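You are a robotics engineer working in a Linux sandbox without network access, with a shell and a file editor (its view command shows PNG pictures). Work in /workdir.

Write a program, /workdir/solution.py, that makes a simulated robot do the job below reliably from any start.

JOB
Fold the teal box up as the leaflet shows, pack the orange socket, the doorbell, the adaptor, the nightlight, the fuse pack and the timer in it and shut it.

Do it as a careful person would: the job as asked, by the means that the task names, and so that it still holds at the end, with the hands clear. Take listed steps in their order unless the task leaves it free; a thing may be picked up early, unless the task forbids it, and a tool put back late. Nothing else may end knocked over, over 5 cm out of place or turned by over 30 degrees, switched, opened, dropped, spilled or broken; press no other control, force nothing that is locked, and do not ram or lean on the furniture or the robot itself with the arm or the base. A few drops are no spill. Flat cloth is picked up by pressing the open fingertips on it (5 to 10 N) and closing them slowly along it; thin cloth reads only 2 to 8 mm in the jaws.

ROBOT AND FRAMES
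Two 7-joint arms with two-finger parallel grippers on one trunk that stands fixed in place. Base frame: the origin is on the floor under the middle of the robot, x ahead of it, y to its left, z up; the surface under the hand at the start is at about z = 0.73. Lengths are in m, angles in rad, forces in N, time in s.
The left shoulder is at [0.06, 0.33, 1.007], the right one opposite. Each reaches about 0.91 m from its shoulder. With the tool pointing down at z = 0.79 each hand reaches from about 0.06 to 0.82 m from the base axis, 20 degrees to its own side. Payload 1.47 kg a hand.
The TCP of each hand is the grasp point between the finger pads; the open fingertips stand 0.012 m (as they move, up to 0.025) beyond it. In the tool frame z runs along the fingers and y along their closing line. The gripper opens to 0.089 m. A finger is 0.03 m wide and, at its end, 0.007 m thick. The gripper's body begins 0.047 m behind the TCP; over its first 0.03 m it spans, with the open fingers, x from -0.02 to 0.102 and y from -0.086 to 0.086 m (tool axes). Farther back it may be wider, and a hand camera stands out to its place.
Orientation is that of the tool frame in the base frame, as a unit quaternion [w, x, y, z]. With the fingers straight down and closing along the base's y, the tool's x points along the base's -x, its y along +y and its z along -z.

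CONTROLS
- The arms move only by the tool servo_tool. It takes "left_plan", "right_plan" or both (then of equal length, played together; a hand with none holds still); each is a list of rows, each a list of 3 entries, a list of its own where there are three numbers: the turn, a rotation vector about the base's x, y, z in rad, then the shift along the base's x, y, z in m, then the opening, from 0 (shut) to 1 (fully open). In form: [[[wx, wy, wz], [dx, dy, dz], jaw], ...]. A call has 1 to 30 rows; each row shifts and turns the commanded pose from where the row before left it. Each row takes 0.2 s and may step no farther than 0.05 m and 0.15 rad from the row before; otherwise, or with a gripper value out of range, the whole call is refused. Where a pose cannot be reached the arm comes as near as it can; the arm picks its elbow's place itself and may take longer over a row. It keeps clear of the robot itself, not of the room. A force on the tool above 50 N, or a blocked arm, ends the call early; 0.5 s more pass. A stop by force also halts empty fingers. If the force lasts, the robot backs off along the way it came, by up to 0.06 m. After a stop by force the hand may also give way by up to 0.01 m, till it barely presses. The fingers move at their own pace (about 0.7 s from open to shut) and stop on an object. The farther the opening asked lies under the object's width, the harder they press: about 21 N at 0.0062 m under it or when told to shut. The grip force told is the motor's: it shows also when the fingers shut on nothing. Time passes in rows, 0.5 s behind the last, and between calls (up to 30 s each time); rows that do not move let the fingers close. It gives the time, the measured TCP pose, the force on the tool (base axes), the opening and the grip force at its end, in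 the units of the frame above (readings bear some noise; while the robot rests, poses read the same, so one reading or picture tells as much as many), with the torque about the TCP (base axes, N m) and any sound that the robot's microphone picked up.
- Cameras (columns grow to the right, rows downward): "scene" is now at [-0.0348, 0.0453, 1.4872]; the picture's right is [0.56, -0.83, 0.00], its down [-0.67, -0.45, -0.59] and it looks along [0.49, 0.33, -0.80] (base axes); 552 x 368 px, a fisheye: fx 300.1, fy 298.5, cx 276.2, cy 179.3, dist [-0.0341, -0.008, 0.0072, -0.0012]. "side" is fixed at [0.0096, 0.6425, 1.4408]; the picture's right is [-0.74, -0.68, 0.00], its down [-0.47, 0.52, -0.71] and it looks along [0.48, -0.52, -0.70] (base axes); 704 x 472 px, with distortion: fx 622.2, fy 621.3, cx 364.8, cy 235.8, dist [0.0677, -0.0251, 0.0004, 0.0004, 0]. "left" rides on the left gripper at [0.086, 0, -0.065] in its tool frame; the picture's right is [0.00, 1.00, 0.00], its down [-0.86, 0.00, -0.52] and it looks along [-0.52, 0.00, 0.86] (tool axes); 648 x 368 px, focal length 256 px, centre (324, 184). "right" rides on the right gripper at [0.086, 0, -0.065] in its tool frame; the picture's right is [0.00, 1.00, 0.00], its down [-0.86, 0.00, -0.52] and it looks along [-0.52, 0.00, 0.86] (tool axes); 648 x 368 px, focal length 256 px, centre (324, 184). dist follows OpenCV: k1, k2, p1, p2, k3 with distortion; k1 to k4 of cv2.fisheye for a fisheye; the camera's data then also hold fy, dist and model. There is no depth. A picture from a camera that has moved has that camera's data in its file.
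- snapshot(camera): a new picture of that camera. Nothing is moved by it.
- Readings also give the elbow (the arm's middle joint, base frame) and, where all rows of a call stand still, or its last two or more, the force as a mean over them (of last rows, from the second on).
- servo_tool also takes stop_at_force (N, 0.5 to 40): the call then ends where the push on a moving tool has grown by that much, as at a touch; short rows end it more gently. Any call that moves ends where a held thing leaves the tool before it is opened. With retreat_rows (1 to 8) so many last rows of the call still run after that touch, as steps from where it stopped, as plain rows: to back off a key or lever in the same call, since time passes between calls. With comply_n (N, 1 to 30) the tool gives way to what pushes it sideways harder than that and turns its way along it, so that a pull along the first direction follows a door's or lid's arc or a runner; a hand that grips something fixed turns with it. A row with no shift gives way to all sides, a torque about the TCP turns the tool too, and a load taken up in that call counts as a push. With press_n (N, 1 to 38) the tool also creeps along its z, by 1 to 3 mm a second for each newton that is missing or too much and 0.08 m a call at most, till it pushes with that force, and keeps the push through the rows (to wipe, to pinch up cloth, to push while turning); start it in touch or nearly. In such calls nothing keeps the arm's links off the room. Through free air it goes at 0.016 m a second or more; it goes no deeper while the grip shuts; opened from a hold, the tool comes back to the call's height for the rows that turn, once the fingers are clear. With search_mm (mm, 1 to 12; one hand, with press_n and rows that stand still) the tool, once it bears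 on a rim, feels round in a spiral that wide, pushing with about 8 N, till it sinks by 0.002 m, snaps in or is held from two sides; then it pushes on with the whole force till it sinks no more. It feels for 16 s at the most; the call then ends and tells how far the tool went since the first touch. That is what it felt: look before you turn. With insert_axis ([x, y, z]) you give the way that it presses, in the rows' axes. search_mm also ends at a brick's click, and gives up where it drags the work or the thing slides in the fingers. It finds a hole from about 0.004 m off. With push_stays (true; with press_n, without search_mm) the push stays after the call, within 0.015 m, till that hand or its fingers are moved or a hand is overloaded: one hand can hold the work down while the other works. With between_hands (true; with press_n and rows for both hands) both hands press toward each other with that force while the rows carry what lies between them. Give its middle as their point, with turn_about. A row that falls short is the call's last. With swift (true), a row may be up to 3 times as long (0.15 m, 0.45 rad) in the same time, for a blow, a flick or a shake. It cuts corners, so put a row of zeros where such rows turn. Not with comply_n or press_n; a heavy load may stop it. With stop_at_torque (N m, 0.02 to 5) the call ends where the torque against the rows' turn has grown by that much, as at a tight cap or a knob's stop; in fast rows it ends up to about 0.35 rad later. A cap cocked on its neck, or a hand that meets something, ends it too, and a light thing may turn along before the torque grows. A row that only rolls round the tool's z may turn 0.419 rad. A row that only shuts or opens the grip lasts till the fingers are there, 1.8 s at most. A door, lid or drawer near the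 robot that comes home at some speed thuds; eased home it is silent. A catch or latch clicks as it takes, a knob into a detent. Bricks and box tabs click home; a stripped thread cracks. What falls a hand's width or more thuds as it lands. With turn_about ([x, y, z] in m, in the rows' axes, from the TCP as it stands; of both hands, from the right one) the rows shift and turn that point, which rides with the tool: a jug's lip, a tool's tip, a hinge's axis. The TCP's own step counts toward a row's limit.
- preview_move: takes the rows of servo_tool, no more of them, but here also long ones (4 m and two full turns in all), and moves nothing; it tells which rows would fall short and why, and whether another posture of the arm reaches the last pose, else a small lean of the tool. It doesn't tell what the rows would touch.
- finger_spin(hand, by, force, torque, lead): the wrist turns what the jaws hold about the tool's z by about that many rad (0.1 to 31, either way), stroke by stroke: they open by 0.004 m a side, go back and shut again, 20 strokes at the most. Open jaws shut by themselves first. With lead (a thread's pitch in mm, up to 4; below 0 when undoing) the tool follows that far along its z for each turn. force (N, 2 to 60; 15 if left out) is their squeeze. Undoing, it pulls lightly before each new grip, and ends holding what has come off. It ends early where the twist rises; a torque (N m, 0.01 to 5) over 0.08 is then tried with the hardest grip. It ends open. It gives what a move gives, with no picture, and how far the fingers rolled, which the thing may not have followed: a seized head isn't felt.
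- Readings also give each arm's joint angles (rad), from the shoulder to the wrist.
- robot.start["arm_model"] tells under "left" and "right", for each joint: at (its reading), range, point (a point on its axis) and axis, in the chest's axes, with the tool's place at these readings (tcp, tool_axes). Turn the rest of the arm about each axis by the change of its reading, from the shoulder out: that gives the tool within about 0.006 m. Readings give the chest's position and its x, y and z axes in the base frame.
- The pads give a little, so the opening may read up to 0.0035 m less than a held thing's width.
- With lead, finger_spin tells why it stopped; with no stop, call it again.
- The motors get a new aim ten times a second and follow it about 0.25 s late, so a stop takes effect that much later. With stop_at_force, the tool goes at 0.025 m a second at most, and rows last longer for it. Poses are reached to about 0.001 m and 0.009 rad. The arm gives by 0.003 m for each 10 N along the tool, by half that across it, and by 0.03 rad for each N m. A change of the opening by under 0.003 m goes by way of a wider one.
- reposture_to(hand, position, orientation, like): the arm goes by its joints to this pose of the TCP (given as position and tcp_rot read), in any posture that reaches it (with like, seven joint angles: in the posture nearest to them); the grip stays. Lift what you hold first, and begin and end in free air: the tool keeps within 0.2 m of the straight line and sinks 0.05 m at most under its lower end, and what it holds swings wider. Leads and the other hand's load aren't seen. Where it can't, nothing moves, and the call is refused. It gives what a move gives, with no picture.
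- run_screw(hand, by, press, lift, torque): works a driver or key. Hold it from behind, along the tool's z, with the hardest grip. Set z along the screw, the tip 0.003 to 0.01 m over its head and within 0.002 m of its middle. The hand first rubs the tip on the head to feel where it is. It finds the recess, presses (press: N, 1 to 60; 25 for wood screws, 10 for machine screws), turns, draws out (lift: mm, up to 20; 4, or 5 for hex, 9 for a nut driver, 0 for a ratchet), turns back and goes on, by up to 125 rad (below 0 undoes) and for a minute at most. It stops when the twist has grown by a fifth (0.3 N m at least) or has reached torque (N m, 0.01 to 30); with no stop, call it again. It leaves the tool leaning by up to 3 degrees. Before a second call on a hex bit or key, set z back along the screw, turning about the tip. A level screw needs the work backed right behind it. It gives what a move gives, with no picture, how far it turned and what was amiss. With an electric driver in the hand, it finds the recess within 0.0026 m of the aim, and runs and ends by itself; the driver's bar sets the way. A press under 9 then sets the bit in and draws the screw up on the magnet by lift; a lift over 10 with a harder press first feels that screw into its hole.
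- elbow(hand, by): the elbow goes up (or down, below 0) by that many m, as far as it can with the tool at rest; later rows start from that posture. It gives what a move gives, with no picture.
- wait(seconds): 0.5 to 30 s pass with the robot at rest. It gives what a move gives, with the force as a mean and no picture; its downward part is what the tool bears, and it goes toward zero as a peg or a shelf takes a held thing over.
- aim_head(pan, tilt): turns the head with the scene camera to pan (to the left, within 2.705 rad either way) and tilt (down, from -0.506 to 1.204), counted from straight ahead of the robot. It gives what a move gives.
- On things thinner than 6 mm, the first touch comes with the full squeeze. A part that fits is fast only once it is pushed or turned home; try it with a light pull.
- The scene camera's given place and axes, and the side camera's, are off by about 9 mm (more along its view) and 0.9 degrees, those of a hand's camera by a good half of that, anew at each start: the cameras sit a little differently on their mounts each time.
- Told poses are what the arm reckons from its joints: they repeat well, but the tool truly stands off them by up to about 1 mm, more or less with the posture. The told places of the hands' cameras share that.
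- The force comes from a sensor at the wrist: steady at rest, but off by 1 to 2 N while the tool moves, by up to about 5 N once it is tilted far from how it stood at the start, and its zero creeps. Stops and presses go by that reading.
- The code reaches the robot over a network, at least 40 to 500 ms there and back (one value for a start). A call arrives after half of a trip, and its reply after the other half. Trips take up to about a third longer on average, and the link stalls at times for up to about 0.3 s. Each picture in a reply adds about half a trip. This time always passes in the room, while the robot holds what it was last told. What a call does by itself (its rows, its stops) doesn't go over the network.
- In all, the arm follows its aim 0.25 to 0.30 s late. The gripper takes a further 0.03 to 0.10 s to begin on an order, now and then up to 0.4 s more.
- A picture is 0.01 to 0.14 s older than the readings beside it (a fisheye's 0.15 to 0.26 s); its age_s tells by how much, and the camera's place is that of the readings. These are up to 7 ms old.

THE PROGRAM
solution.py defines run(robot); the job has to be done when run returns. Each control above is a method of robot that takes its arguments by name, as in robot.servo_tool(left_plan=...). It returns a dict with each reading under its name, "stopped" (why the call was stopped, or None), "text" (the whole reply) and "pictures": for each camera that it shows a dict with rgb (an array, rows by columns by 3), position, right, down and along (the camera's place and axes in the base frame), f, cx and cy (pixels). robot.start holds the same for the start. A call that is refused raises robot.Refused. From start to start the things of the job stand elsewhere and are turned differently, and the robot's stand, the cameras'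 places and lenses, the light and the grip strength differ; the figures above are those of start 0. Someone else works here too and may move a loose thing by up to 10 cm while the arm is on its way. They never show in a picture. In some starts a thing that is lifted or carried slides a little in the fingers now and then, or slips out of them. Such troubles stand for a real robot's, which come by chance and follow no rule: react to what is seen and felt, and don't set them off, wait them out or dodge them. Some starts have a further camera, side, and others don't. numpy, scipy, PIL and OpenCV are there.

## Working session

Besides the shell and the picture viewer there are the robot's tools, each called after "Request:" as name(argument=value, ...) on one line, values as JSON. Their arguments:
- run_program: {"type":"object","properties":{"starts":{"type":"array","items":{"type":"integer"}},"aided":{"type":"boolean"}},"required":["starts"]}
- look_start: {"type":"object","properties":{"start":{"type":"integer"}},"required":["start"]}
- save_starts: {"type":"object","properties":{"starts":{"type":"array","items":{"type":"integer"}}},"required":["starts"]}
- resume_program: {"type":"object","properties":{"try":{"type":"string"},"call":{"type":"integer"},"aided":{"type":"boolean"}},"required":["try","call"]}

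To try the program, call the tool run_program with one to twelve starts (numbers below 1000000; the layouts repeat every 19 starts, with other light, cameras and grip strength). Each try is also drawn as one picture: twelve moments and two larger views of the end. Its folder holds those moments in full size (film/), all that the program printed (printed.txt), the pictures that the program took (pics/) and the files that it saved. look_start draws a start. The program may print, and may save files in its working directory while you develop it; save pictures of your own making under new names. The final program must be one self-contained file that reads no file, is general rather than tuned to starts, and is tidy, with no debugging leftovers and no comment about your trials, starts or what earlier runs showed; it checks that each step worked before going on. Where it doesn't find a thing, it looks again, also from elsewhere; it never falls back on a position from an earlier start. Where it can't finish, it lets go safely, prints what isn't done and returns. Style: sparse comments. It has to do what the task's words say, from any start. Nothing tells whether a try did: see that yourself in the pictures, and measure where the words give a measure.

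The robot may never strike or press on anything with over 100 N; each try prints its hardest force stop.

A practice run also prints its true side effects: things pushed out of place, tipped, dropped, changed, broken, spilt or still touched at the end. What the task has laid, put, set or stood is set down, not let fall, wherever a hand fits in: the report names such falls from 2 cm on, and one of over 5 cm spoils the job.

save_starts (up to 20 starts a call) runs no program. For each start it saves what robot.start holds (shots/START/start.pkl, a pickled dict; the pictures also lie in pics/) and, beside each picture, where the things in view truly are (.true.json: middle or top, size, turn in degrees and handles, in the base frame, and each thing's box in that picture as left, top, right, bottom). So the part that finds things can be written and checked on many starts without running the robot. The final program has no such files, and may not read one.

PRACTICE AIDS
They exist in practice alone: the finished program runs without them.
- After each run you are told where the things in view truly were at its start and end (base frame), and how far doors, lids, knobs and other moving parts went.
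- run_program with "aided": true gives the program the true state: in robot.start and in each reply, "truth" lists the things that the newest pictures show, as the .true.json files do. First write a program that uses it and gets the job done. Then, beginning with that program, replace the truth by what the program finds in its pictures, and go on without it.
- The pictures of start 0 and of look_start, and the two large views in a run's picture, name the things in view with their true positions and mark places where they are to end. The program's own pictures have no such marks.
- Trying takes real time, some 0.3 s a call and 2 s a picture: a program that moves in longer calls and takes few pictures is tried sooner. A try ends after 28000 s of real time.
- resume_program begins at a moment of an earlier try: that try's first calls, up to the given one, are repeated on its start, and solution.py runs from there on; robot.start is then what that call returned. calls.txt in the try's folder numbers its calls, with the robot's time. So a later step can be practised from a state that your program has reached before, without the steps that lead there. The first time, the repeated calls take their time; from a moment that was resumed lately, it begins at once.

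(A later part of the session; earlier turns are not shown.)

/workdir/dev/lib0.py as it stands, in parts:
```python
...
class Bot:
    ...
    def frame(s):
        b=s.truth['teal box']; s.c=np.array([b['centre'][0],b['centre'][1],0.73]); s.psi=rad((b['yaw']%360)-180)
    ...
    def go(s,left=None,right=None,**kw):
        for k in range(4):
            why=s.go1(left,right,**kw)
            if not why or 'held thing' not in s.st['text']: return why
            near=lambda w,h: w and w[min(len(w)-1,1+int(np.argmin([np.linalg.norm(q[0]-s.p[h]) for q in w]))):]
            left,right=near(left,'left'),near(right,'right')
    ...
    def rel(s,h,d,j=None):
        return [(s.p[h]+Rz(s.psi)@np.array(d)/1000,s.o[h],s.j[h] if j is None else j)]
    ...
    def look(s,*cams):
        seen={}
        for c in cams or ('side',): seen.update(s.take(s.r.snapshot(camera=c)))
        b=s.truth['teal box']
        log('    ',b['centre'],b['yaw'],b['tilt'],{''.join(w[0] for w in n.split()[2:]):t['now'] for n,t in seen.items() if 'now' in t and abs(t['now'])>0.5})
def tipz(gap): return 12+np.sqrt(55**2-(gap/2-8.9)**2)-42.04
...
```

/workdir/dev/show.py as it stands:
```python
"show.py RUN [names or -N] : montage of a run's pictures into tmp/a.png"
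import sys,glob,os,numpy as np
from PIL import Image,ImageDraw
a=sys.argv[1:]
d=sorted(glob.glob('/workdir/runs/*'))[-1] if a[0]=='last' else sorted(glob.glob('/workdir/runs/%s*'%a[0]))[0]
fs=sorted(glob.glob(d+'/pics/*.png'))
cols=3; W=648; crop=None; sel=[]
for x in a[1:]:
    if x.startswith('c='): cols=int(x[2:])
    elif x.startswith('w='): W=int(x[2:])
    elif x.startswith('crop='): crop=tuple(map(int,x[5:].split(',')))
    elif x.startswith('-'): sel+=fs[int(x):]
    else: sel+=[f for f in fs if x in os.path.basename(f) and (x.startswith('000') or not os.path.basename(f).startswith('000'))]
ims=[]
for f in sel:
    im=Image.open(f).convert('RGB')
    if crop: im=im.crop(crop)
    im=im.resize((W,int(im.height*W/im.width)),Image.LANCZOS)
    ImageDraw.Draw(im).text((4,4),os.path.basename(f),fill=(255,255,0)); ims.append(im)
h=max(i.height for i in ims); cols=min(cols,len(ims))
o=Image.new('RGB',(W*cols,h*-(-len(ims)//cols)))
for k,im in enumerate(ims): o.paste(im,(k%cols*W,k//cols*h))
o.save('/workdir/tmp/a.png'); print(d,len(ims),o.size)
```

```bash
cd /workdir && dev/L 280 | tail -28; python3 dev/show.py last -10 c=5 w=320 crop=130,60,520,368
```

```text
 [0.419, -0.035, 0.732] -174.0 0 {'wt': 90.1, 'iw': 10.2, 'ls': 89.7, 'fw': 90.5, 'lbe': 78.0, 'lfe': 90.0, 'rfe': 94.4}
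[257.5] 215 |l tcp [0.6 60.1 57.7] err [0.6 -0.9 1.7] F [1.8 -0.5 6.2] gap 38.7 g1
 [0.419, -0.034, 0.731] -174.0 0 {'wt': 97.4, 'iw': 25.5, 'fw': 87.8, 'ls': 90.0, 'lbe': 78.0, 'lfe': 90.0, 'rfe': 90.1, 'rs': 90.1}
[259.2] 240 |l tcp [-0.8 62.9 38. ] err [-0.8 -1.1 0.5] F [0.8 -1.7 3.8] gap 32.4 g2
 [0.42, -0.034, 0.732] -174.0 0 {'iw': 53.0, 'wt': 97.2, 'fw': 88.5, 'ls': 90.0, 'lbe': 78.0, 'rfe': 89.5, 'lfe': 89.5, 'rs': 90.1}
[260.5] 240 |l tcp [-1. 63.6 38.1] err [-1. -0.4 -0.4] F [1.1 -2.3 2.3] gap 32.7 g1
[261.8] 26 |l tcp [-0.7 64.6 37.4] err [-0.7 -0.4 -1.4] F [1.3 -2.4 1.3] gap 27.3 g2
 [0.42, -0.033, 0.732] -174.0 0 {'iw': 58.1, 'wt': 97.1, 'fw': 88.6, 'ls': 90.0, 'lbe': 78.0, 'rfe': 89.5, 'lfe': 89.5, 'rs': 90.1}
[263.2] 20 |l tcp [-0.6 66.3 38. ] err [-0.6 0.3 -0.9] F [-0.1 -1.4 1.2] gap 23.7 g9
 [0.42, -0.033, 0.732] -174.0 0 {'iw': 63.1, 'wt': 96.2, 'fw': 88.7, 'ls': 90.0, 'lbe': 78.0, 'rfe': 89.5, 'lfe': 89.5, 'rs': 90.1}
[264.7] 14 |l tcp [-0.7 66.6 37.9] err [-0.7 -0.4 -1. ] F [-0.6 -1.9 2.3] gap 22.8 g18
 [0.42, -0.033, 0.732] -174.0 0 {'iw': 68.1, 'wt': 92.7, 'fw': 88.8, 'ls': 90.0, 'lbe': 78.0, 'rfe': 89.5, 'lfe': 89.5, 'rs': 89.5}
[266.8] 8 |l tcp [-0.8 68.2 38.1] err [-0.8 0.2 -0.6] F [-0.1 -2.8 2.4] gap 20.7 g18
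 [0.42, -0.033, 0.732] -175.0 0 {'iw': 77.2, 'fw': 88.7, 'wt': 86.6, 'ls': 89.9, 'lbe': 78.0, 'rfe': 89.5, 'lfe': 89.5, 'rs': 89.2}
[268.2] 0 |l tcp [-0.6 68. 38. ] err [-0.6 1. -0.2] F [-0.3 -0.9 3. ] gap 20.4 g18
 [0.42, -0.033, 0.732] -175.0 0 {'iw': 77.9, 'fw': 88.7, 'wt': 86.1, 'ls': 89.9, 'lbe': 78.0, 'rfe': 89.5, 'lfe': 89.5, 'rs': 89.2}
[270.1] pinch |l tcp [-0.8 70.4 38.1] err [-0.8 -0.6 -0.1] F [-0. -3.5 2.4] gap 19.5 g16
 [0.419, -0.031, 0.732] -175.0 0 {'iw': 81.6, 'fw': 88.7, 'wt': 83.7, 'ls': 89.9, 'lbe': 78.0, 'rfe': 89.5, 'lfe': 89.5, 'rs': 89.2}
[272.6] open |l tcp [-0.7 70.2 38.3] err [-0.7 -0.8 0.1] F [0. -0.2 1.1] gap 40.5 |r tcp [91.8 -29.6 46.2] err [-0.2 1.8 0. ] F [-0.3 0.2 -0.2] gap 39.9
[274.1] |l tcp [-1. 72.4 136.7] err [-1. 1.4 -1.5] F [-0.1 -0.2 0. ] gap 40.5 |r tcp [92.4 -31.6 145.6] err [0.4 -0.2 -0.6] F [-0.2 0.2 -0.5] gap 39.9
 [0.42, -0.027, 0.731] -174.0 0 {'iw': 45.1, 'wt': 55.9, 'fw': 50.9, 'lbe': 77.6, 'rfe': 80.1, 'ls': 82.0, 'lfe': 80.9, 'rs': 81.0}
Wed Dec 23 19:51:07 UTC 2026
/workdir/runs/021_start9 10 (1600, 504)
```

```bash
cd /workdir && cat > dev/e1.py <<'E'
def run(robot):
    b=Bot(robot); b.look('side'); b.frame(); P=b.pose; U=0; tipc=(0,0,25); h='left'
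    def tip(v,z,gap,lean=0,j=None):
        return (*P((U,v,z),(0,0,lean),(0,gap/2,tipz(gap))),gap/88.8 if j is None else j)
    b.j['right']=0
    b.go(left=[tip(39,43,45),tip(40,38,41),tip(42,32,38)],tag='215')
    b.go(left=[tip(45,26,35),tip(47,20,32),tip(48,13,32),tip(49,7,32)],tag='240')
    b.look('left')
    b.go(left=[tip(52,7.5,26),tip(55,8,21,0,0)],rest=4,tag='shut')
    b.look('left')
    for v,z,g,l in [(57,9,19,0),(59,10,17,0),(61,11,15,0),(63,12,13,0),(65,12,11,0)]:
        b.go(left=[tip(v,z,g,l,0)],rest=3,tag=str(g))
        b.look('left')
    b.go(left=b.rel(h,(0,0,0),0.45),right=b.rel('right',(0,0,0),0.45),rest=3,tag='open')
    b.go(left=b.rel(h,(0,0,100),0.45),right=b.rel('right',(0,0,100),0.45))
    b.look('side','left')
E
cat dev/lib0.py dev/s1.py dev/e1.py > solution.py
```

```text
(no output)
```

Request:
resume_program(try="020_start9", call=85, aided=true)

```text
start 9: the program ran to its end; ended at 275 s after 20 calls; force stops 0; side effects: none; picture: runs/022_start9/film.png
truly, at the start (base frame, m): teal box middle [0.422, -0.035, 0.731], turned -175.0 degrees; orange socket middle [0.419, 0.262, 0.74], turned -180.0 degrees; teal box inside top [0.422, -0.037, 0.733], turned -175.0 degrees; doorbell middle [0.429, 0.384, 0.74], turned -91.0 degrees; adaptor middle [0.618, 0.311, 0.74], turned -179.0 degrees; nightlight middle [0.321, 0.336, 0.74], turned 120.0 degrees; fuse pack middle [0.469, 0.206, 0.74], turned -88.0 degrees; timer middle [0.543, 0.212, 0.74], turned 88.0 degrees; teal box left side middle [0.538, -0.025, 0.731], turned to 0.0 degrees (shut 90.0, open 0.0); teal box front wall middle [0.413, 0.063, 0.731], turned to -0.0 degrees (shut 90.0, open 0.0); teal box back wall middle [0.431,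 -0.133, 0.731], turned to -0.0 degrees (shut 90.0, open 0.0); teal box left front ear middle [0.529, 0.075, 0.731], turned to -0.0 degrees (shut 90.0, open 0.0); teal box left back ear middle [0.546, -0.122, 0.731], turned to 0.0 degrees (shut 90.0, open 0.0); teal box wall top middle [0.411, 0.091, 0.731], turned to -0.0 degrees (shut 90.0, open 0.0); teal box inner wall middle [0.408, 0.118, 0.731], turned to -0.0 degrees (shut 90.0, open 0.0); teal box right side middle [0.306, -0.045, 0.731], turned to 0.0 degrees (shut 90.0, open 0.0)
truly, at the end (base frame, m): teal box middle [0.421, -0.034, 0.731], turned -174.0 degrees; orange socket middle [0.419, 0.262, 0.74], turned -180.0 degrees; teal box inside top [0.421, -0.035, 0.733], turned -174.0 degrees; doorbell middle [0.429, 0.384, 0.74], turned -91.0 degrees; adaptor middle [0.618, 0.311, 0.74], turned -179.0 degrees; nightlight middle [0.321, 0.336, 0.74], turned 120.0 degrees; fuse pack middle [0.469, 0.206, 0.74], turned -88.0 degrees; timer middle [0.543, 0.212, 0.74], turned 88.0 degrees; teal box wall top middle [0.414, 0.037, 0.781], turned to 74.1 degrees (shut 90.0, open 0.0); teal box inner wall middle [0.414, 0.033, 0.758], turned to 104.7 degrees (shut 90.0, open 0.0); teal box front wall middle [0.414, 0.04, 0.756], turned to 89.7 degrees (shut 90.0, open 0.0); teal box left side middle [0.512, -0.024, 0.756], turned to 90.6 degrees (shut 90.0, open 0.0); teal box left front ear middle [0.476, 0.043, 0.756], turned to 89.6 degrees (shut 90.0, open 0.0); teal box left back ear middle [0.493, -0.103, 0.756], turned to 78.0 degrees (shut 90.0, open 0.0); teal box right side middle [0.33, -0.043, 0.756], turned to 88.5 degrees (shut 90.0, open 0.0); teal box back wall middle [0.431, -0.132, 0.732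], turned to 0.0 degrees (shut 90.0, open 0.0)
truly, parts that move: teal box left side turns from 90 (shut) to 0 (open) degrees: 0 at the start, 0 to 90.8 on the way, 90.6 at the end; teal box front wall turns from 90 (shut) to 0 (open) degrees: -0 at the start, -0 to 90.5 on the way, 89.7 at the end; teal box back wall turns from 90 (shut) to 0 (open) degrees: -0 at the start, -0 to -0 on the way, 0 at the end; teal box left front ear turns from 90 (shut) to 0 (open) degrees: -0 at the start, -0 to 90 on the way, 89.6 at the end; teal box left back ear turns from 90 (shut) to 0 (open) degrees: 0 at the start, 0 to 78 on the way, 78 at the end; teal box wall top turns from 90 (shut) to 0 (open) degrees: -0 at the start, -0 to 97.3 on the way, 74.1 at the end; teal box inner wall turns from 90 (shut) to 0 (open) degrees: -0 at the start, -0 to 109.6 on the way, 104.7 at the end; teal box right side turns from 90 (shut) to 0 (open) degrees: 0 at the start, 0 to 90.1 on the way, 88.5 at the end
```

```bash
cd /workdir && dev/L 280 | tail -28 | sed "s/'l[bsf]e*': [0-9.]*,* *//g; s/'r[bsf]e*': [0-9.]*,* *//g"
```

```text
 [0.419, -0.035, 0.732] -174.0 0 {'wt': 90.1, 'iw': 10.2, 'fw': 90.5, }
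[257.5] 215 |l tcp [0.8 60.1 57.3] err [0.8 -0.9 1.3] F [1.8 -0.4 6.1] gap 38.7 g1
[259.2] 240 |l tcp [-1.4 63.4 31.8] err [-1.4 -1.6 0.3] F [0.3 -1.5 3.4] gap 32.4 g1
 [0.42, -0.034, 0.732] -174.0 0 {'iw': 56.7, 'fw': 88.6, 'wt': 97.2, }
[261.6] shut |l tcp [-1.1 65.9 31.7] err [-1.1 0.4 -1.2] F [-0.3 -0.5 2.1] gap 23.1 g17
 [0.42, -0.033, 0.732] -174.0 0 {'iw': 75.5, 'fw': 88.7, 'wt': 87.7, }
[264.0] 19 |l tcp [-1.4 67.4 32.1] err [-1.4 0.9 -1.9] F [-1. 0.3 0.6] gap 17.7 g18
 [0.42, -0.034, 0.732] -174.0 0 {'iw': 93.6, 'fw': 88.9, 'wt': 76.1, }
[265.7] 17 |l tcp [-1.7 68.6 32.7] err [-1.7 1.1 -2.3] F [-0.7 1.1 -0.7] gap 15.3 g14
 [0.42, -0.034, 0.733] -174.0 0 {'iw': 100.4, 'fw': 89.2, 'wt': 72.2, }
[267.9] 15 |l tcp [-1.4 69.8 33.5] err [-1.4 1.3 -2.4] F [-1. 2.4 -1.6] gap 9.3 g19
 [0.421, -0.035, 0.734] -174.0 1 {'iw': 109.6, 'fw': 90.0, 'wt': 70.5, }
[269.6] 13 |l tcp [-1.2 70.5 34.3] err [-1.2 1. -2.6] F [-1.2 2.2 -2.6] gap 9.3 g19
 [0.421, -0.035, 0.734] -174.0 1 {'iw': 109.6, 'fw': 90.0, 'wt': 70.5, }
[271.3] 11 |l tcp [-1. 71.6 34.4] err [-1. 1.1 -2.5] F [-1.5 1.5 -2.8] gap 9.3 g21
 [0.421, -0.034, 0.734] -174.0 1 {'iw': 109.6, 'fw': 90.0, 'wt': 70.5, }
[273.3] open |l tcp [-1.1 71.7 35.3] err [-1.1 1.2 -1.6] F [-0.1 0.4 -0. ] gap 40.5 |r tcp [92.1 -31.5 46.6] err [0.1 -0. 0.4] F [0.3 -0. 0.2] gap 39.9
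[274.8] |l tcp [-1.4 71.8 134.6] err [-1.4 1.3 -2.3] F [0. 0.1 0.2] gap 40.5 |r tcp [92.6 -32.3 146. ] err [0.6 -0.8 -0.2] F [-0.3 -0.3 -0.1] gap 39.9
 [0.421, -0.034, 0.731] -174.0 0 {'wt': 74.1, 'iw': 104.7, 'fw': 89.7, }
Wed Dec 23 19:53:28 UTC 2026
```

```bash
cd /workdir && grep -n snapshot runs/022_start9/calls.txt | tail -9; python3 dev/show.py last -1 c=1 w=1100
```

```text
89:89 259.3 s snapshot
91:91 261.8 s snapshot
93:93 264.1 s snapshot
95:95 265.8 s snapshot
97:97 268.0 s snapshot
99:99 269.7 s snapshot
101:101 271.4 s snapshot
104:104 274.9 s snapshot
105:105 275.1 s snapshot
/workdir/runs/022_start9 1 (1100, 624)
```

View /workdir/tmp/a.png

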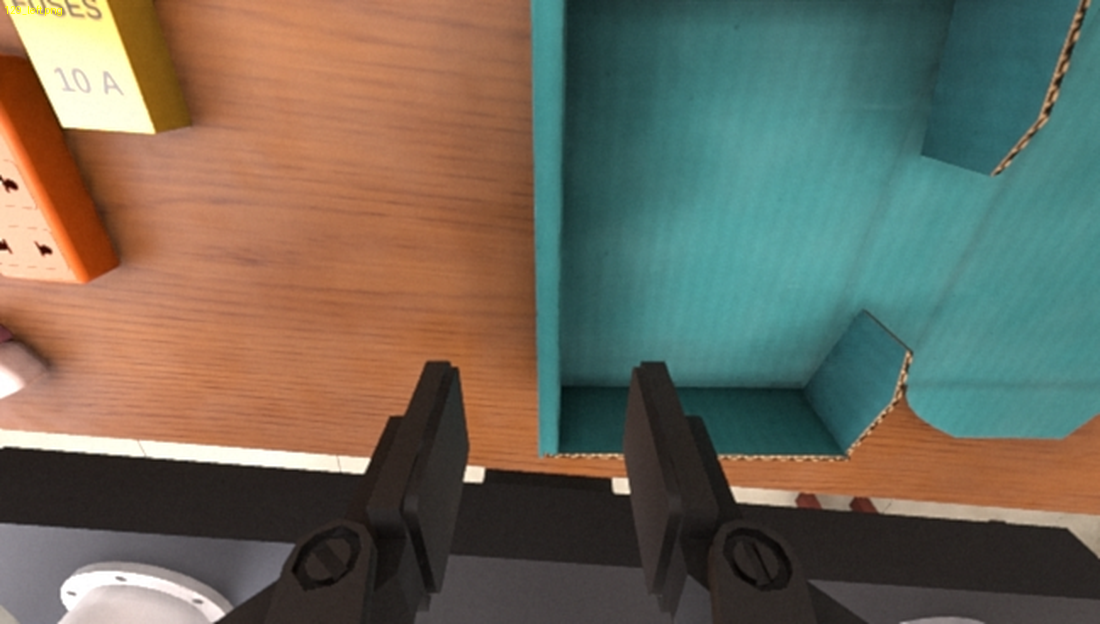

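```bash
cd /workdir
python3 tmp/ortho.py && python3 -c "
from PIL import Image
im=Image.open('tmp/a.png'); print(im.size); im.resize((1560,960),Image.LANCZOS).save('tmp/a.png')"
```

```text
(2080, 1280)
```

View /workdir/tmp/a.png

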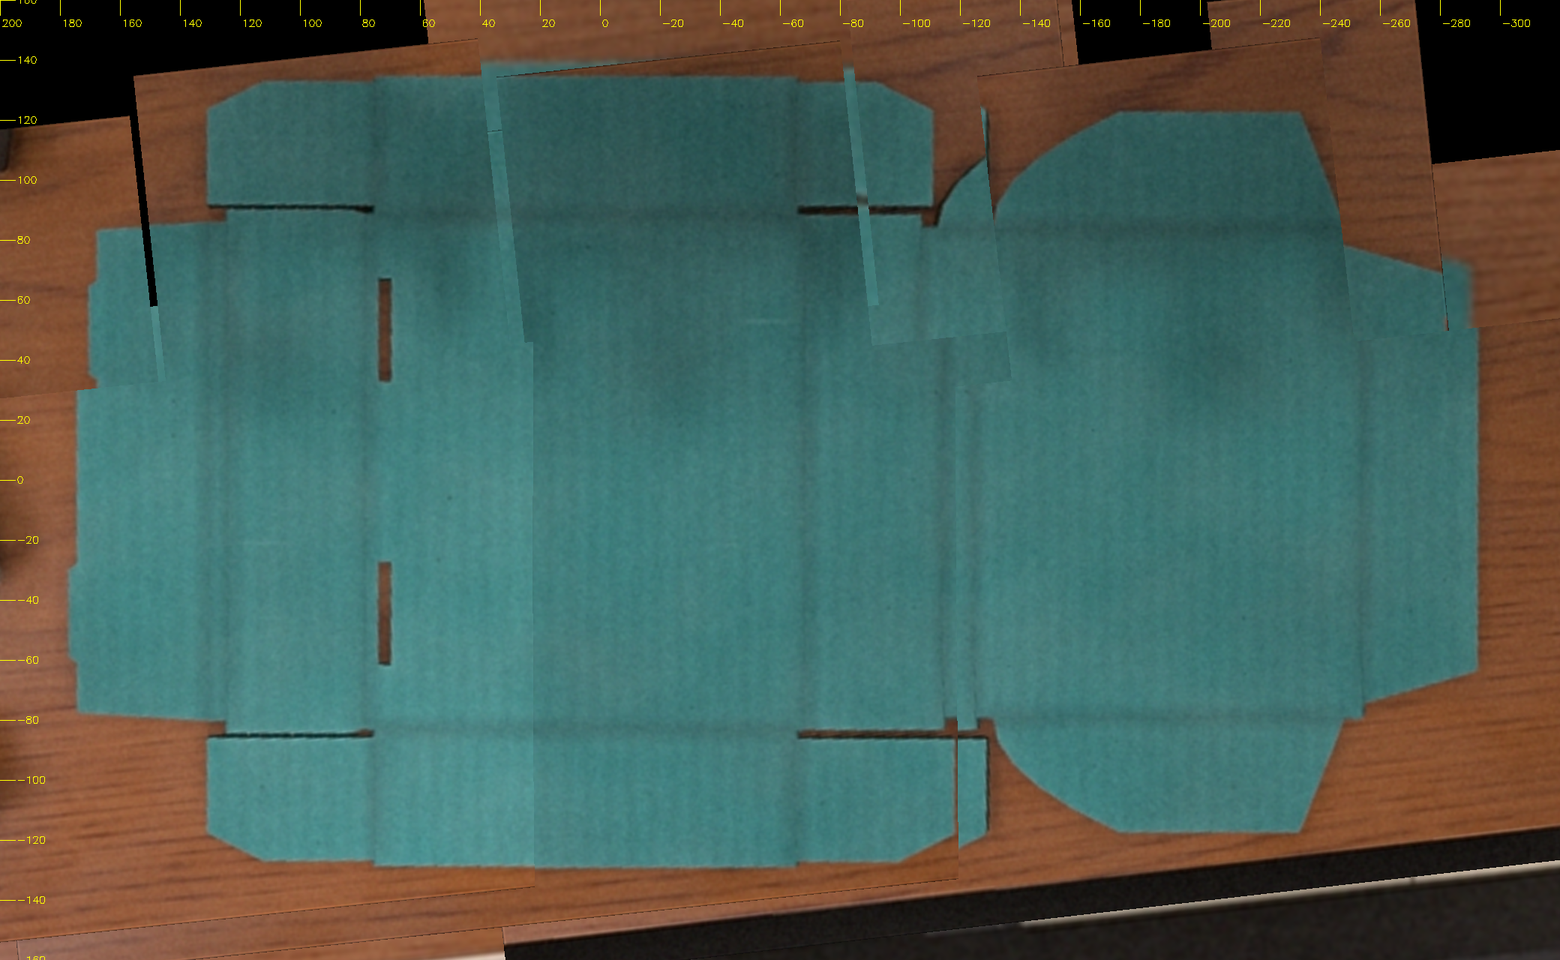

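```bash
cd /workdir && ls dev tmp runs && cat dev/lib0.py
```

```text
dev:
L
cam.py
e1.py
e2.py
lib0.py
s1.py
show.py

runs:
002_start0
003_start9
004_start9
005_start9
006_start9
007_start9
008_start9
009_start9
010_start9
011_start9
012_start9
013_start9
014_start9
015_start9
016_start9
017_start9
018_start9
019_start9
020_start9
021_start9
022_start9

tmp:
a.png
b.png
g.py
m.py
ortho.py
plan.py
plan0.png
plan1.png
scenes0.png
scenes12.png
scenes18.png
scenes6.png
import numpy as np, json
from scipy.spatial.transform import Rotation as Rot
np.set_printoptions(precision=4, suppress=True, linewidth=200)
rad=np.radians
def log(*a):
    with open('log.txt','a') as f: print(*a,file=f)
def rot_of(q): return Rot.from_quat([q[1],q[2],q[3],q[0]]).as_matrix()
def rv(v): return Rot.from_rotvec(v).as_matrix()
def Rz(a): return rv([0,0,a])
def tool_rot(o):
    "o = (az, lean_x, lean_y) degrees: camera side azimuth and where the wrist leans"
    return rv([-rad(o[2]),rad(o[1]),0])@Rz(rad(o[0]))@np.diag([1.,-1,-1])
def ori_of(R):
    up=-R[:,2]; s=np.hypot(up[0],up[1]); a=np.arctan2(s,up[2])
    l=up[:2]/max(s,1e-9)*a
    x=(rv([-l[1],l[0],0]).T@R)[:,0]
    az=np.degrees(np.arctan2(x[1],x[0]))
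    if az<-165: az+=360
    return np.array([az,*np.degrees(l)])
H=('left','right')
class Bot:
    def __init__(s,robot):
        s.r=robot; s.st=robot.start; s.p={}; s.o={}; s.j={}
        for h in H:
            s.sync(h); s.j[h]=min(1.0,s.st[h+'_finger_gap']/0.0888)
            if s.j[h]<0.08: s.j[h]=0.0
        s.c=np.zeros(3); s.psi=0; s.truth={}
        s.take(s.st)
    def take(s,r):
        for t in r.get('truth',[]): s.truth[t['name']]=t
        return {t['name']:t for t in r.get('truth',[])}
    def frame(s):
        b=s.truth['teal box']; s.c=np.array([b['centre'][0],b['centre'][1],0.73]); s.psi=rad((b['yaw']%360)-180)
    def sync(s,h):
        s.p[h]=np.array(s.st[h+'_position']); s.o[h]=ori_of(rot_of(s.st[h+'_tcp_rot']))
    def W(s,p): return s.c+Rz(s.psi)@(np.array(p,float)/1000)
    def B(s,p): return Rz(s.psi).T@(np.array(p)-s.c)*1000
    def WO(s,o): return np.array([o[0]+np.degrees(s.psi),*(Rz(s.psi)[:2,:2]@np.array(o[1:],float))])
    def pose(s,p,o,off=(0,0,0)):
        o=s.WO(o); return s.W(p)-tool_rot(o)@(np.array(off)/1000),o
    def rows(s,h,way,step,turn=0.14):
        rows=[]; p,o=s.p[h],s.o[h]
        for q,oo,j in way:
            oo=np.array(oo,float)
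            n=int(max(1,np.ceil(np.linalg.norm(q-p)/step-1e-6),np.ceil((abs(oo[0]-o[0])+np.linalg.norm(oo[1:]-o[1:]))/np.degrees(turn))))
            for k in range(n):
                a,b=o+(oo-o)*k/n,o+(oo-o)*(k+1)/n
                rows.append([Rot.from_matrix(tool_rot(b)@tool_rot(a).T).as_rotvec().tolist(),((q-p)/n).tolist(),float(j)])
            p,o=q,oo; s.j[h]=j
        s.p[h],s.o[h]=p,o
        return rows
    def go(s,left=None,right=None,**kw):
        for k in range(4):
            why=s.go1(left,right,**kw)
            if not why or 'held thing' not in s.st['text']: return why
            near=lambda w,h: w and w[min(len(w)-1,1+int(np.argmin([np.linalg.norm(q[0]-s.p[h]) for q in w]))):]
            left,right=near(left,'left'),near(right,'right')
    def go1(s,left=None,right=None,step=0.04,rest=1,tag='',turn=0.14,**kw):
        plan={h:s.rows(h,w,step,turn) for h,w in (('left',left),('right',right)) if w}
        n=max(len(v) for v in plan.values())+rest
        for h,v in plan.items(): v+= [[[0,0,0],[0,0,0],float(s.j[h])]]*(n-len(v))
        for k in range(0,n,30):
            s.st=s.r.servo_tool(**{h+'_plan':v[k:k+30] for h,v in plan.items()},**kw)
            if s.st['stopped']:
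                for h in plan: s.sync(h)
                break
            for h in plan:
                if h+' hand out of reach' in s.st['text']: log('   SHORT',[l for l in s.st['text'].split('\n') if 'out of reach' in l])
        s.rep(tag,plan)
        return s.st['stopped']
    def press(s,h,n,rows=4,**kw):
        s.st=s.r.servo_tool(**{h+'_plan':[[[0,0,0],[0,0,0],float(s.j[h])]]*rows},press_n=n,push_stays=True,insert_axis=[0,0,-1],**kw)
        s.sync(h); s.rep('press',[h])
    def rel(s,h,d,j=None):
        return [(s.p[h]+Rz(s.psi)@np.array(d)/1000,s.o[h],s.j[h] if j is None else j)]
    def rep(s,tag,hands=H):
        t=f"[{s.st['time_s']:.1f}] {tag}"
        for h in hands:
            f=s.st.get(h+'_mean force',s.st[h+'_ft_force'])
            t+=f" |{h[0]} tcp {s.B(s.st[h+'_position']).round(1)} err {(s.B(s.st[h+'_position'])-s.B(s.p[h])).round(1)} F {(Rz(s.psi).T@f).round(1)} gap {s.st[h+'_finger_gap']*1000:.1f}"
        if len(hands)==1: t+=f" g{s.st[list(hands)[0]+'_gripper_force']:.0f}"
        for l in s.st['text'].split('\n'):
            if not l.startswith(('left','right','time','chest','head','truth')): t+=' || '+('touch' if 'as much as was asked' in l else l[:200])
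        log(t)
    def look(s,*cams):
        seen={}
        for c in cams or ('side',): seen.update(s.take(s.r.snapshot(camera=c)))
        b=s.truth['teal box']
        log('    ',b['centre'],b['yaw'],b['tilt'],{''.join(w[0] for w in n.split()[2:]):t['now'] for n,t in seen.items() if 'now' in t and abs(t['now'])>0.5})
def tipz(gap): return 12+np.sqrt(55**2-(gap/2-8.9)**2)-42.04
def corner(j,sx=-1,sy=-1): return np.array([15.*sx,44.4*j*sy,tipz(88.8*j)-1.5])
sg={'left':1,'right':-1}
```

```bash
cd /workdir && cat dev/s1.py && echo ------- && cat dev/e1.py && echo ------ && cat dev/L dev/show.py dev/cam.py
```

```text
def sides1(b):
    P=b.pose
    J=0.5; tip=corner(J)
    O=lambda h,l=8:(-90*sg[h],l*sg[h],35*sg[h])
    T=lambda h:b.B(b.st[h+'_position']+rot_of(b.st[h+'_tcp_rot'])@np.array(tip)/1000)
    F=lambda h:Rz(b.psi).T@b.st[h+'_ft_force']
    both=lambda f,**k:b.go(left=f('left'),right=f('right'),**k)
    both(lambda h:[(*P((100*sg[h],150*sg[h],200),(-90*sg[h],0,0)),J)],tag='up')
    both(lambda h:[(*P((147*sg[h],0,60),O(h),tip),J),(*P((147*sg[h],0,12),O(h),tip),J)],tag='over')
    for h in H:
        b.go(**{h:b.rel(h,(0,0,-20))},tag='touch',stop_at_force=3)
    both(lambda h:b.rel(h,(0,0,0.3)))
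    p0={h:b.p[h].copy() for h in H}; z0={h:T(h)[2] for h in H}
    D=lambda h,x,z:(p0[h]+Rz(b.psi)@np.array([-sg[h]*(7+x),0,z])/1000,b.o[h],J)
    x=0; dz={h:0 for h in H}; last=0
    arc=lambda z:48.5-np.sqrt(48.5**2-z*z)
    for f,z in [(0,0),(6,0),(10,0),(14,5),(19,7),(21,9),(20,14),(17,20),(13,26),(9,33)]:
        f0=(F('left')[0]-F('right')[0])/2
        if f: x+=(f-f0)/1.5+arc(z)-arc(last)
        last=z
        both(lambda h:[D(h,x,z+dz[h])],step=0.01,rest=0,tag=f'{f},{z} x{x:.1f}')
        for h in H: dz[h]+=0.9*(z-(T(h)[2]-z0[h]))*(f>0)
    b.look('side')
    both(lambda h:[D(h,-7,20)],step=0.01)
    b.look('side'); b.frame()

def hold(b,t):
    while t>0: b.st=b.r.wait(seconds=min(t,30)); t-=30
    b.rep('held')

def sides2(b,amax=140,t=120):
    P=b.pose
    both=lambda f,**k:b.go(left=f('left'),right=f('right'),**k)
    J=0.36; tip=corner(J)
    def at(h,a):
        if a<=90:
            u=91.5+48.5*np.cos(rad(a))+1.5*np.sin(rad(a)); z=1.5+48.5*np.sin(rad(a))-10
            u-=9*np.tan(rad(10))
        else:
            u=91.5+38*np.cos(rad(a))+1.5*np.sin(rad(a)); z=1.5+38*np.sin(rad(a))-1.5*np.cos(rad(a))
        return (*P((u*sg[h],0,max(z,5)),(-90*sg[h],np.interp(a,[0,90,160],[14,10,20])*sg[h],30*sg[h]),tip),J)
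    both(lambda h:[(*P((150*sg[h],0,25),(-90*sg[h],14*sg[h],30*sg[h]),tip),J)],rest=3)
    both(lambda h:[(*P((146*sg[h],0,6),(-90*sg[h],14*sg[h],30*sg[h]),tip),J)])
    both(lambda h:[at(h,x) for x in list(np.arange(18,amax,6))+[amax]],rest=2,tag=f'a{amax}')
    b.look('side')
    for k in range(t//30): hold(b,30)
    both(lambda h:[at(h,x) for x in np.arange(amax,65,-8)],rest=2,tag=f'back')
    both(lambda h:b.rel(h,(5*sg[h],0,70)))
    b.look('side'); b.frame()

def ear(b,su,sv,amax=150,t=0):
    P=b.pose
    fold,hold_=('left','right') if sv>0 else ('right','left')
    oh=(90*sv,0,-30*sv); of=(-90*sv,0,30*sv)
    tipc=(0,0,25)
    b.go(**{hold_:[(*P((93*su,-40*sv,100),oh,tipc),0.45)],fold:[(*P((126*su,105*sv,100),of,tipc),0)]},tag='over')
    b.go(**{hold_:[(*P((93*su,-30*sv,50),oh,tipc),0.45),(*P((91.5*su,-30*sv,24),oh,tipc),0.45)],fold:[(*P((126*su,105*sv,50),of,tipc),0),(*P((126*su,105*sv,28),of,tipc),0)]},step=0.02)
    b.go(**{hold_:b.rel(hold_,(0,0,0),0)},tag='pinch')
    def at(a):
        d=np.array([-su*np.sin(rad(a)),sv*np.cos(rad(a))]); n=np.array([su*np.cos(rad(a)),sv*np.sin(rad(a))])
        c=np.array([91.5*su,71*sv])+36*d
        c=c+n*1.5+np.array([np.tanh(n[0]*4)*9,13*sv*np.tanh(abs(n[1])*2.5)])
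        return (*P((c[0],c[1],28),of,tipc),0)
    b.go(**{fold:[at(a) for a in list(np.arange(0,amax,8))+[amax]]},rest=2,tag='ear')
    b.look('side')
    b.go(**{fold:[at(a) for a in np.arange(amax,60,-12)]+[(*P((60*su,115*sv,100),of,tipc),0)]},tag='back')
    b.go(**{hold_:b.rel(hold_,(0,0,0),0.45)},tag='open')
    b.go(**{hold_:[(*P((91.5*su,-40*sv,100),oh,tipc),0.45)]})
    b.look('side'); b.frame()

def dirn(a): return np.array([np.cos(rad(a)),np.sin(rad(a))])
def front1(b,U=0,lift=35):
    P=b.pose; h='left'
    oh=(-90,0,-22); tipc=(0,0,25); V=-22
    C=(0,7,25); K=(0,13,11)
    def at(t):
        o=(0,0,np.interp(t,[0,45,100],[30,30,10]))
        k=np.array([74.5,1.5])+97*dirn(t); c=np.array([74.5,1.5])+80*dirn(t)+1.5*dirn(t-90)
        w=np.interp(t,[45,70],[0,1])
        return ((1-w)*P((U,*k),o,K)[0]+w*P((U,*c),o,C)[0],b.WO(o),0)
    b.go(right=[(*P((93,V-10,120),(90,0,0),tipc),0.45),(*P((93,V-10,120),oh,tipc),0.45)],left=[(*P((0,170,120),(0,0,0),tipc),0),(*P((U,190,80),(0,0,30),K),0)],tag='over')
    b.go(right=[(*P((93,V,50),oh,tipc),0.45),(*P((91.5,V,24),oh,tipc),0.45)],left=[(*P((U,190,21),(0,0,30),K),0)],step=0.02)
    b.go(right=b.rel('right',(0,0,0),0),tag='pinch')
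    down=b.rel('right',(0,0,0))
    b.go(right=b.rel('right',(-3,0,lift)),step=0.015,tag='lift')
    b.look('left')
    b.go(left=[at(12)],step=0.008,tag='in')
    b.go(left=[at(t) for t in range(16,45,4)],right=down,step=0.008,tag='44')
    b.look('left')
    b.go(left=[at(t) for t in range(50,101,5)],tag='100')
    b.look('left')
    def tip(v,z,gap,lean=0):
        "pad-side tip corner of the inner finger at (v,z)"
        return (*P((U,v,z),(0,0,lean),(0,gap/2,tipz(gap))),gap/88.8)
    b.go(left=[tip(58,78,0,8),tip(50,72,0,6),tip(44,65,0,3),tip(40,58,0),tip(39,56,0,-3)],tag='172')
    b.look('left')
    b.go(left=[tip(39,56,g,-3) for g in (8,16,24,32,40,48,56)],rest=2,tag='open')
    b.look('left')
    b.go(left=[tip(39,51,56),tip(39,45,56)],tag='190')
    b.look('left')
    b.go(left=[tip(39,44,50),tip(39,43,44),tip(40,40,39)],tag='200')
    b.look('left')
    b.go(left=[tip(42,35,35),tip(46,30,31),tip(52,25,25)],tag='235')
    b.look('left')
    b.go(left=[tip(57,22,19),tip(62,20,14)],tag='260')
    b.look('left')
    b.go(left=[(*P((U,71.5,18),(0,0,0),tipc),0)],rest=4,tag='pinch')
    b.look('left')
    b.go(left=b.rel(h,(0,0,0),0.45),right=b.rel('right',(0,0,0),0.45),rest=3,tag='open')
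    b.go(left=b.rel(h,(0,0,100),0.45),right=b.rel('right',(0,0,100),0.45))
    b.look('side','left')
-------
def run(robot):
    b=Bot(robot); b.look('side'); b.frame(); P=b.pose; U=0; tipc=(0,0,25); h='left'
    def tip(v,z,gap,lean=0,j=None):
        return (*P((U,v,z),(0,0,lean),(0,gap/2,tipz(gap))),gap/88.8 if j is None else j)
    b.j['right']=0
    b.go(left=[tip(39,43,45),tip(40,38,41),tip(42,32,38)],tag='215')
    b.go(left=[tip(45,26,35),tip(47,20,32),tip(48,13,32),tip(49,7,32)],tag='240')
    b.look('left')
    b.go(left=[tip(52,7.5,26),tip(55,8,21,0,0)],rest=4,tag='shut')
    b.look('left')
    for v,z,g,l in [(57,9,19,0),(59,10,17,0),(61,11,15,0),(63,12,13,0),(65,12,11,0)]:
        b.go(left=[tip(v,z,g,l,0)],rest=3,tag=str(g))
        b.look('left')
    b.go(left=b.rel(h,(0,0,0),0.45),right=b.rel('right',(0,0,0),0.45),rest=3,tag='open')
    b.go(left=b.rel(h,(0,0,100),0.45),right=b.rel('right',(0,0,100),0.45))
    b.look('side','left')
------
#!/bin/bash
d=$(ls -d /workdir/runs/* | tail -1); cat $d/log.txt | cut -c1-${1:-220} | sed 's/  */ /g; s/\[ /[/g'; tail -5 $d/printed.txt; date
"show.py RUN [names or -N] : montage of a run's pictures into tmp/a.png"
import sys,glob,os,numpy as np
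from PIL import Image,ImageDraw
a=sys.argv[1:]
d=sorted(glob.glob('/workdir/runs/*'))[-1] if a[0]=='last' else sorted(glob.glob('/workdir/runs/%s*'%a[0]))[0]
fs=sorted(glob.glob(d+'/pics/*.png'))
cols=3; W=648; crop=None; sel=[]
for x in a[1:]:
    if x.startswith('c='): cols=int(x[2:])
    elif x.startswith('w='): W=int(x[2:])
    elif x.startswith('crop='): crop=tuple(map(int,x[5:].split(',')))
    elif x.startswith('-'): sel+=fs[int(x):]
    else: sel+=[f for f in fs if x in os.path.basename(f) and (x.startswith('000') or not os.path.basename(f).startswith('000'))]
ims=[]
for f in sel:
    im=Image.open(f).convert('RGB')
    if crop: im=im.crop(crop)
    im=im.resize((W,int(im.height*W/im.width)),Image.LANCZOS)
    ImageDraw.Draw(im).text((4,4),os.path.basename(f),fill=(255,255,0)); ims.append(im)
h=max(i.height for i in ims); cols=min(cols,len(ims))
o=Image.new('RGB',(W*cols,h*-(-len(ims)//cols)))
for k,im in enumerate(ims): o.paste(im,(k%cols*W,k//cols*h))
o.save('/workdir/tmp/a.png'); print(d,len(ims),o.size)
import numpy as np, cv2
def project(c,P):
    Q=np.asarray(P)-np.asarray(c['position'])
    z=Q@np.asarray(c['along']); x=Q@np.asarray(c['right']); y=Q@np.asarray(c['down'])
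    d=c.get('dist'); fy=c.get('fy',c['f'])
    if d is not None and len(d)==4:
        r=np.hypot(x,y)+1e-12; t=np.arctan2(r,z); t2=t*t
        s=t*(1+t2*(d[0]+t2*(d[1]+t2*(d[2]+t2*d[3]))))/r; x,y=x*s,y*s
    else:
        z=np.where(z>1e-3,z,1e-3); x,y=x/z,y/z
        if d is not None:
            r2=np.minimum(x*x+y*y,1.0); k=1+r2*(d[0]+r2*(d[1]+r2*d[4]))
            x,y=x*k+2*d[2]*x*y+d[3]*(r2+2*x*x),y*k+d[2]*(r2+2*y*y)+2*d[3]*x*y
    return np.stack([c['f']*x+c['cx']-.5,fy*y+c['cy']-.5],-1)
```

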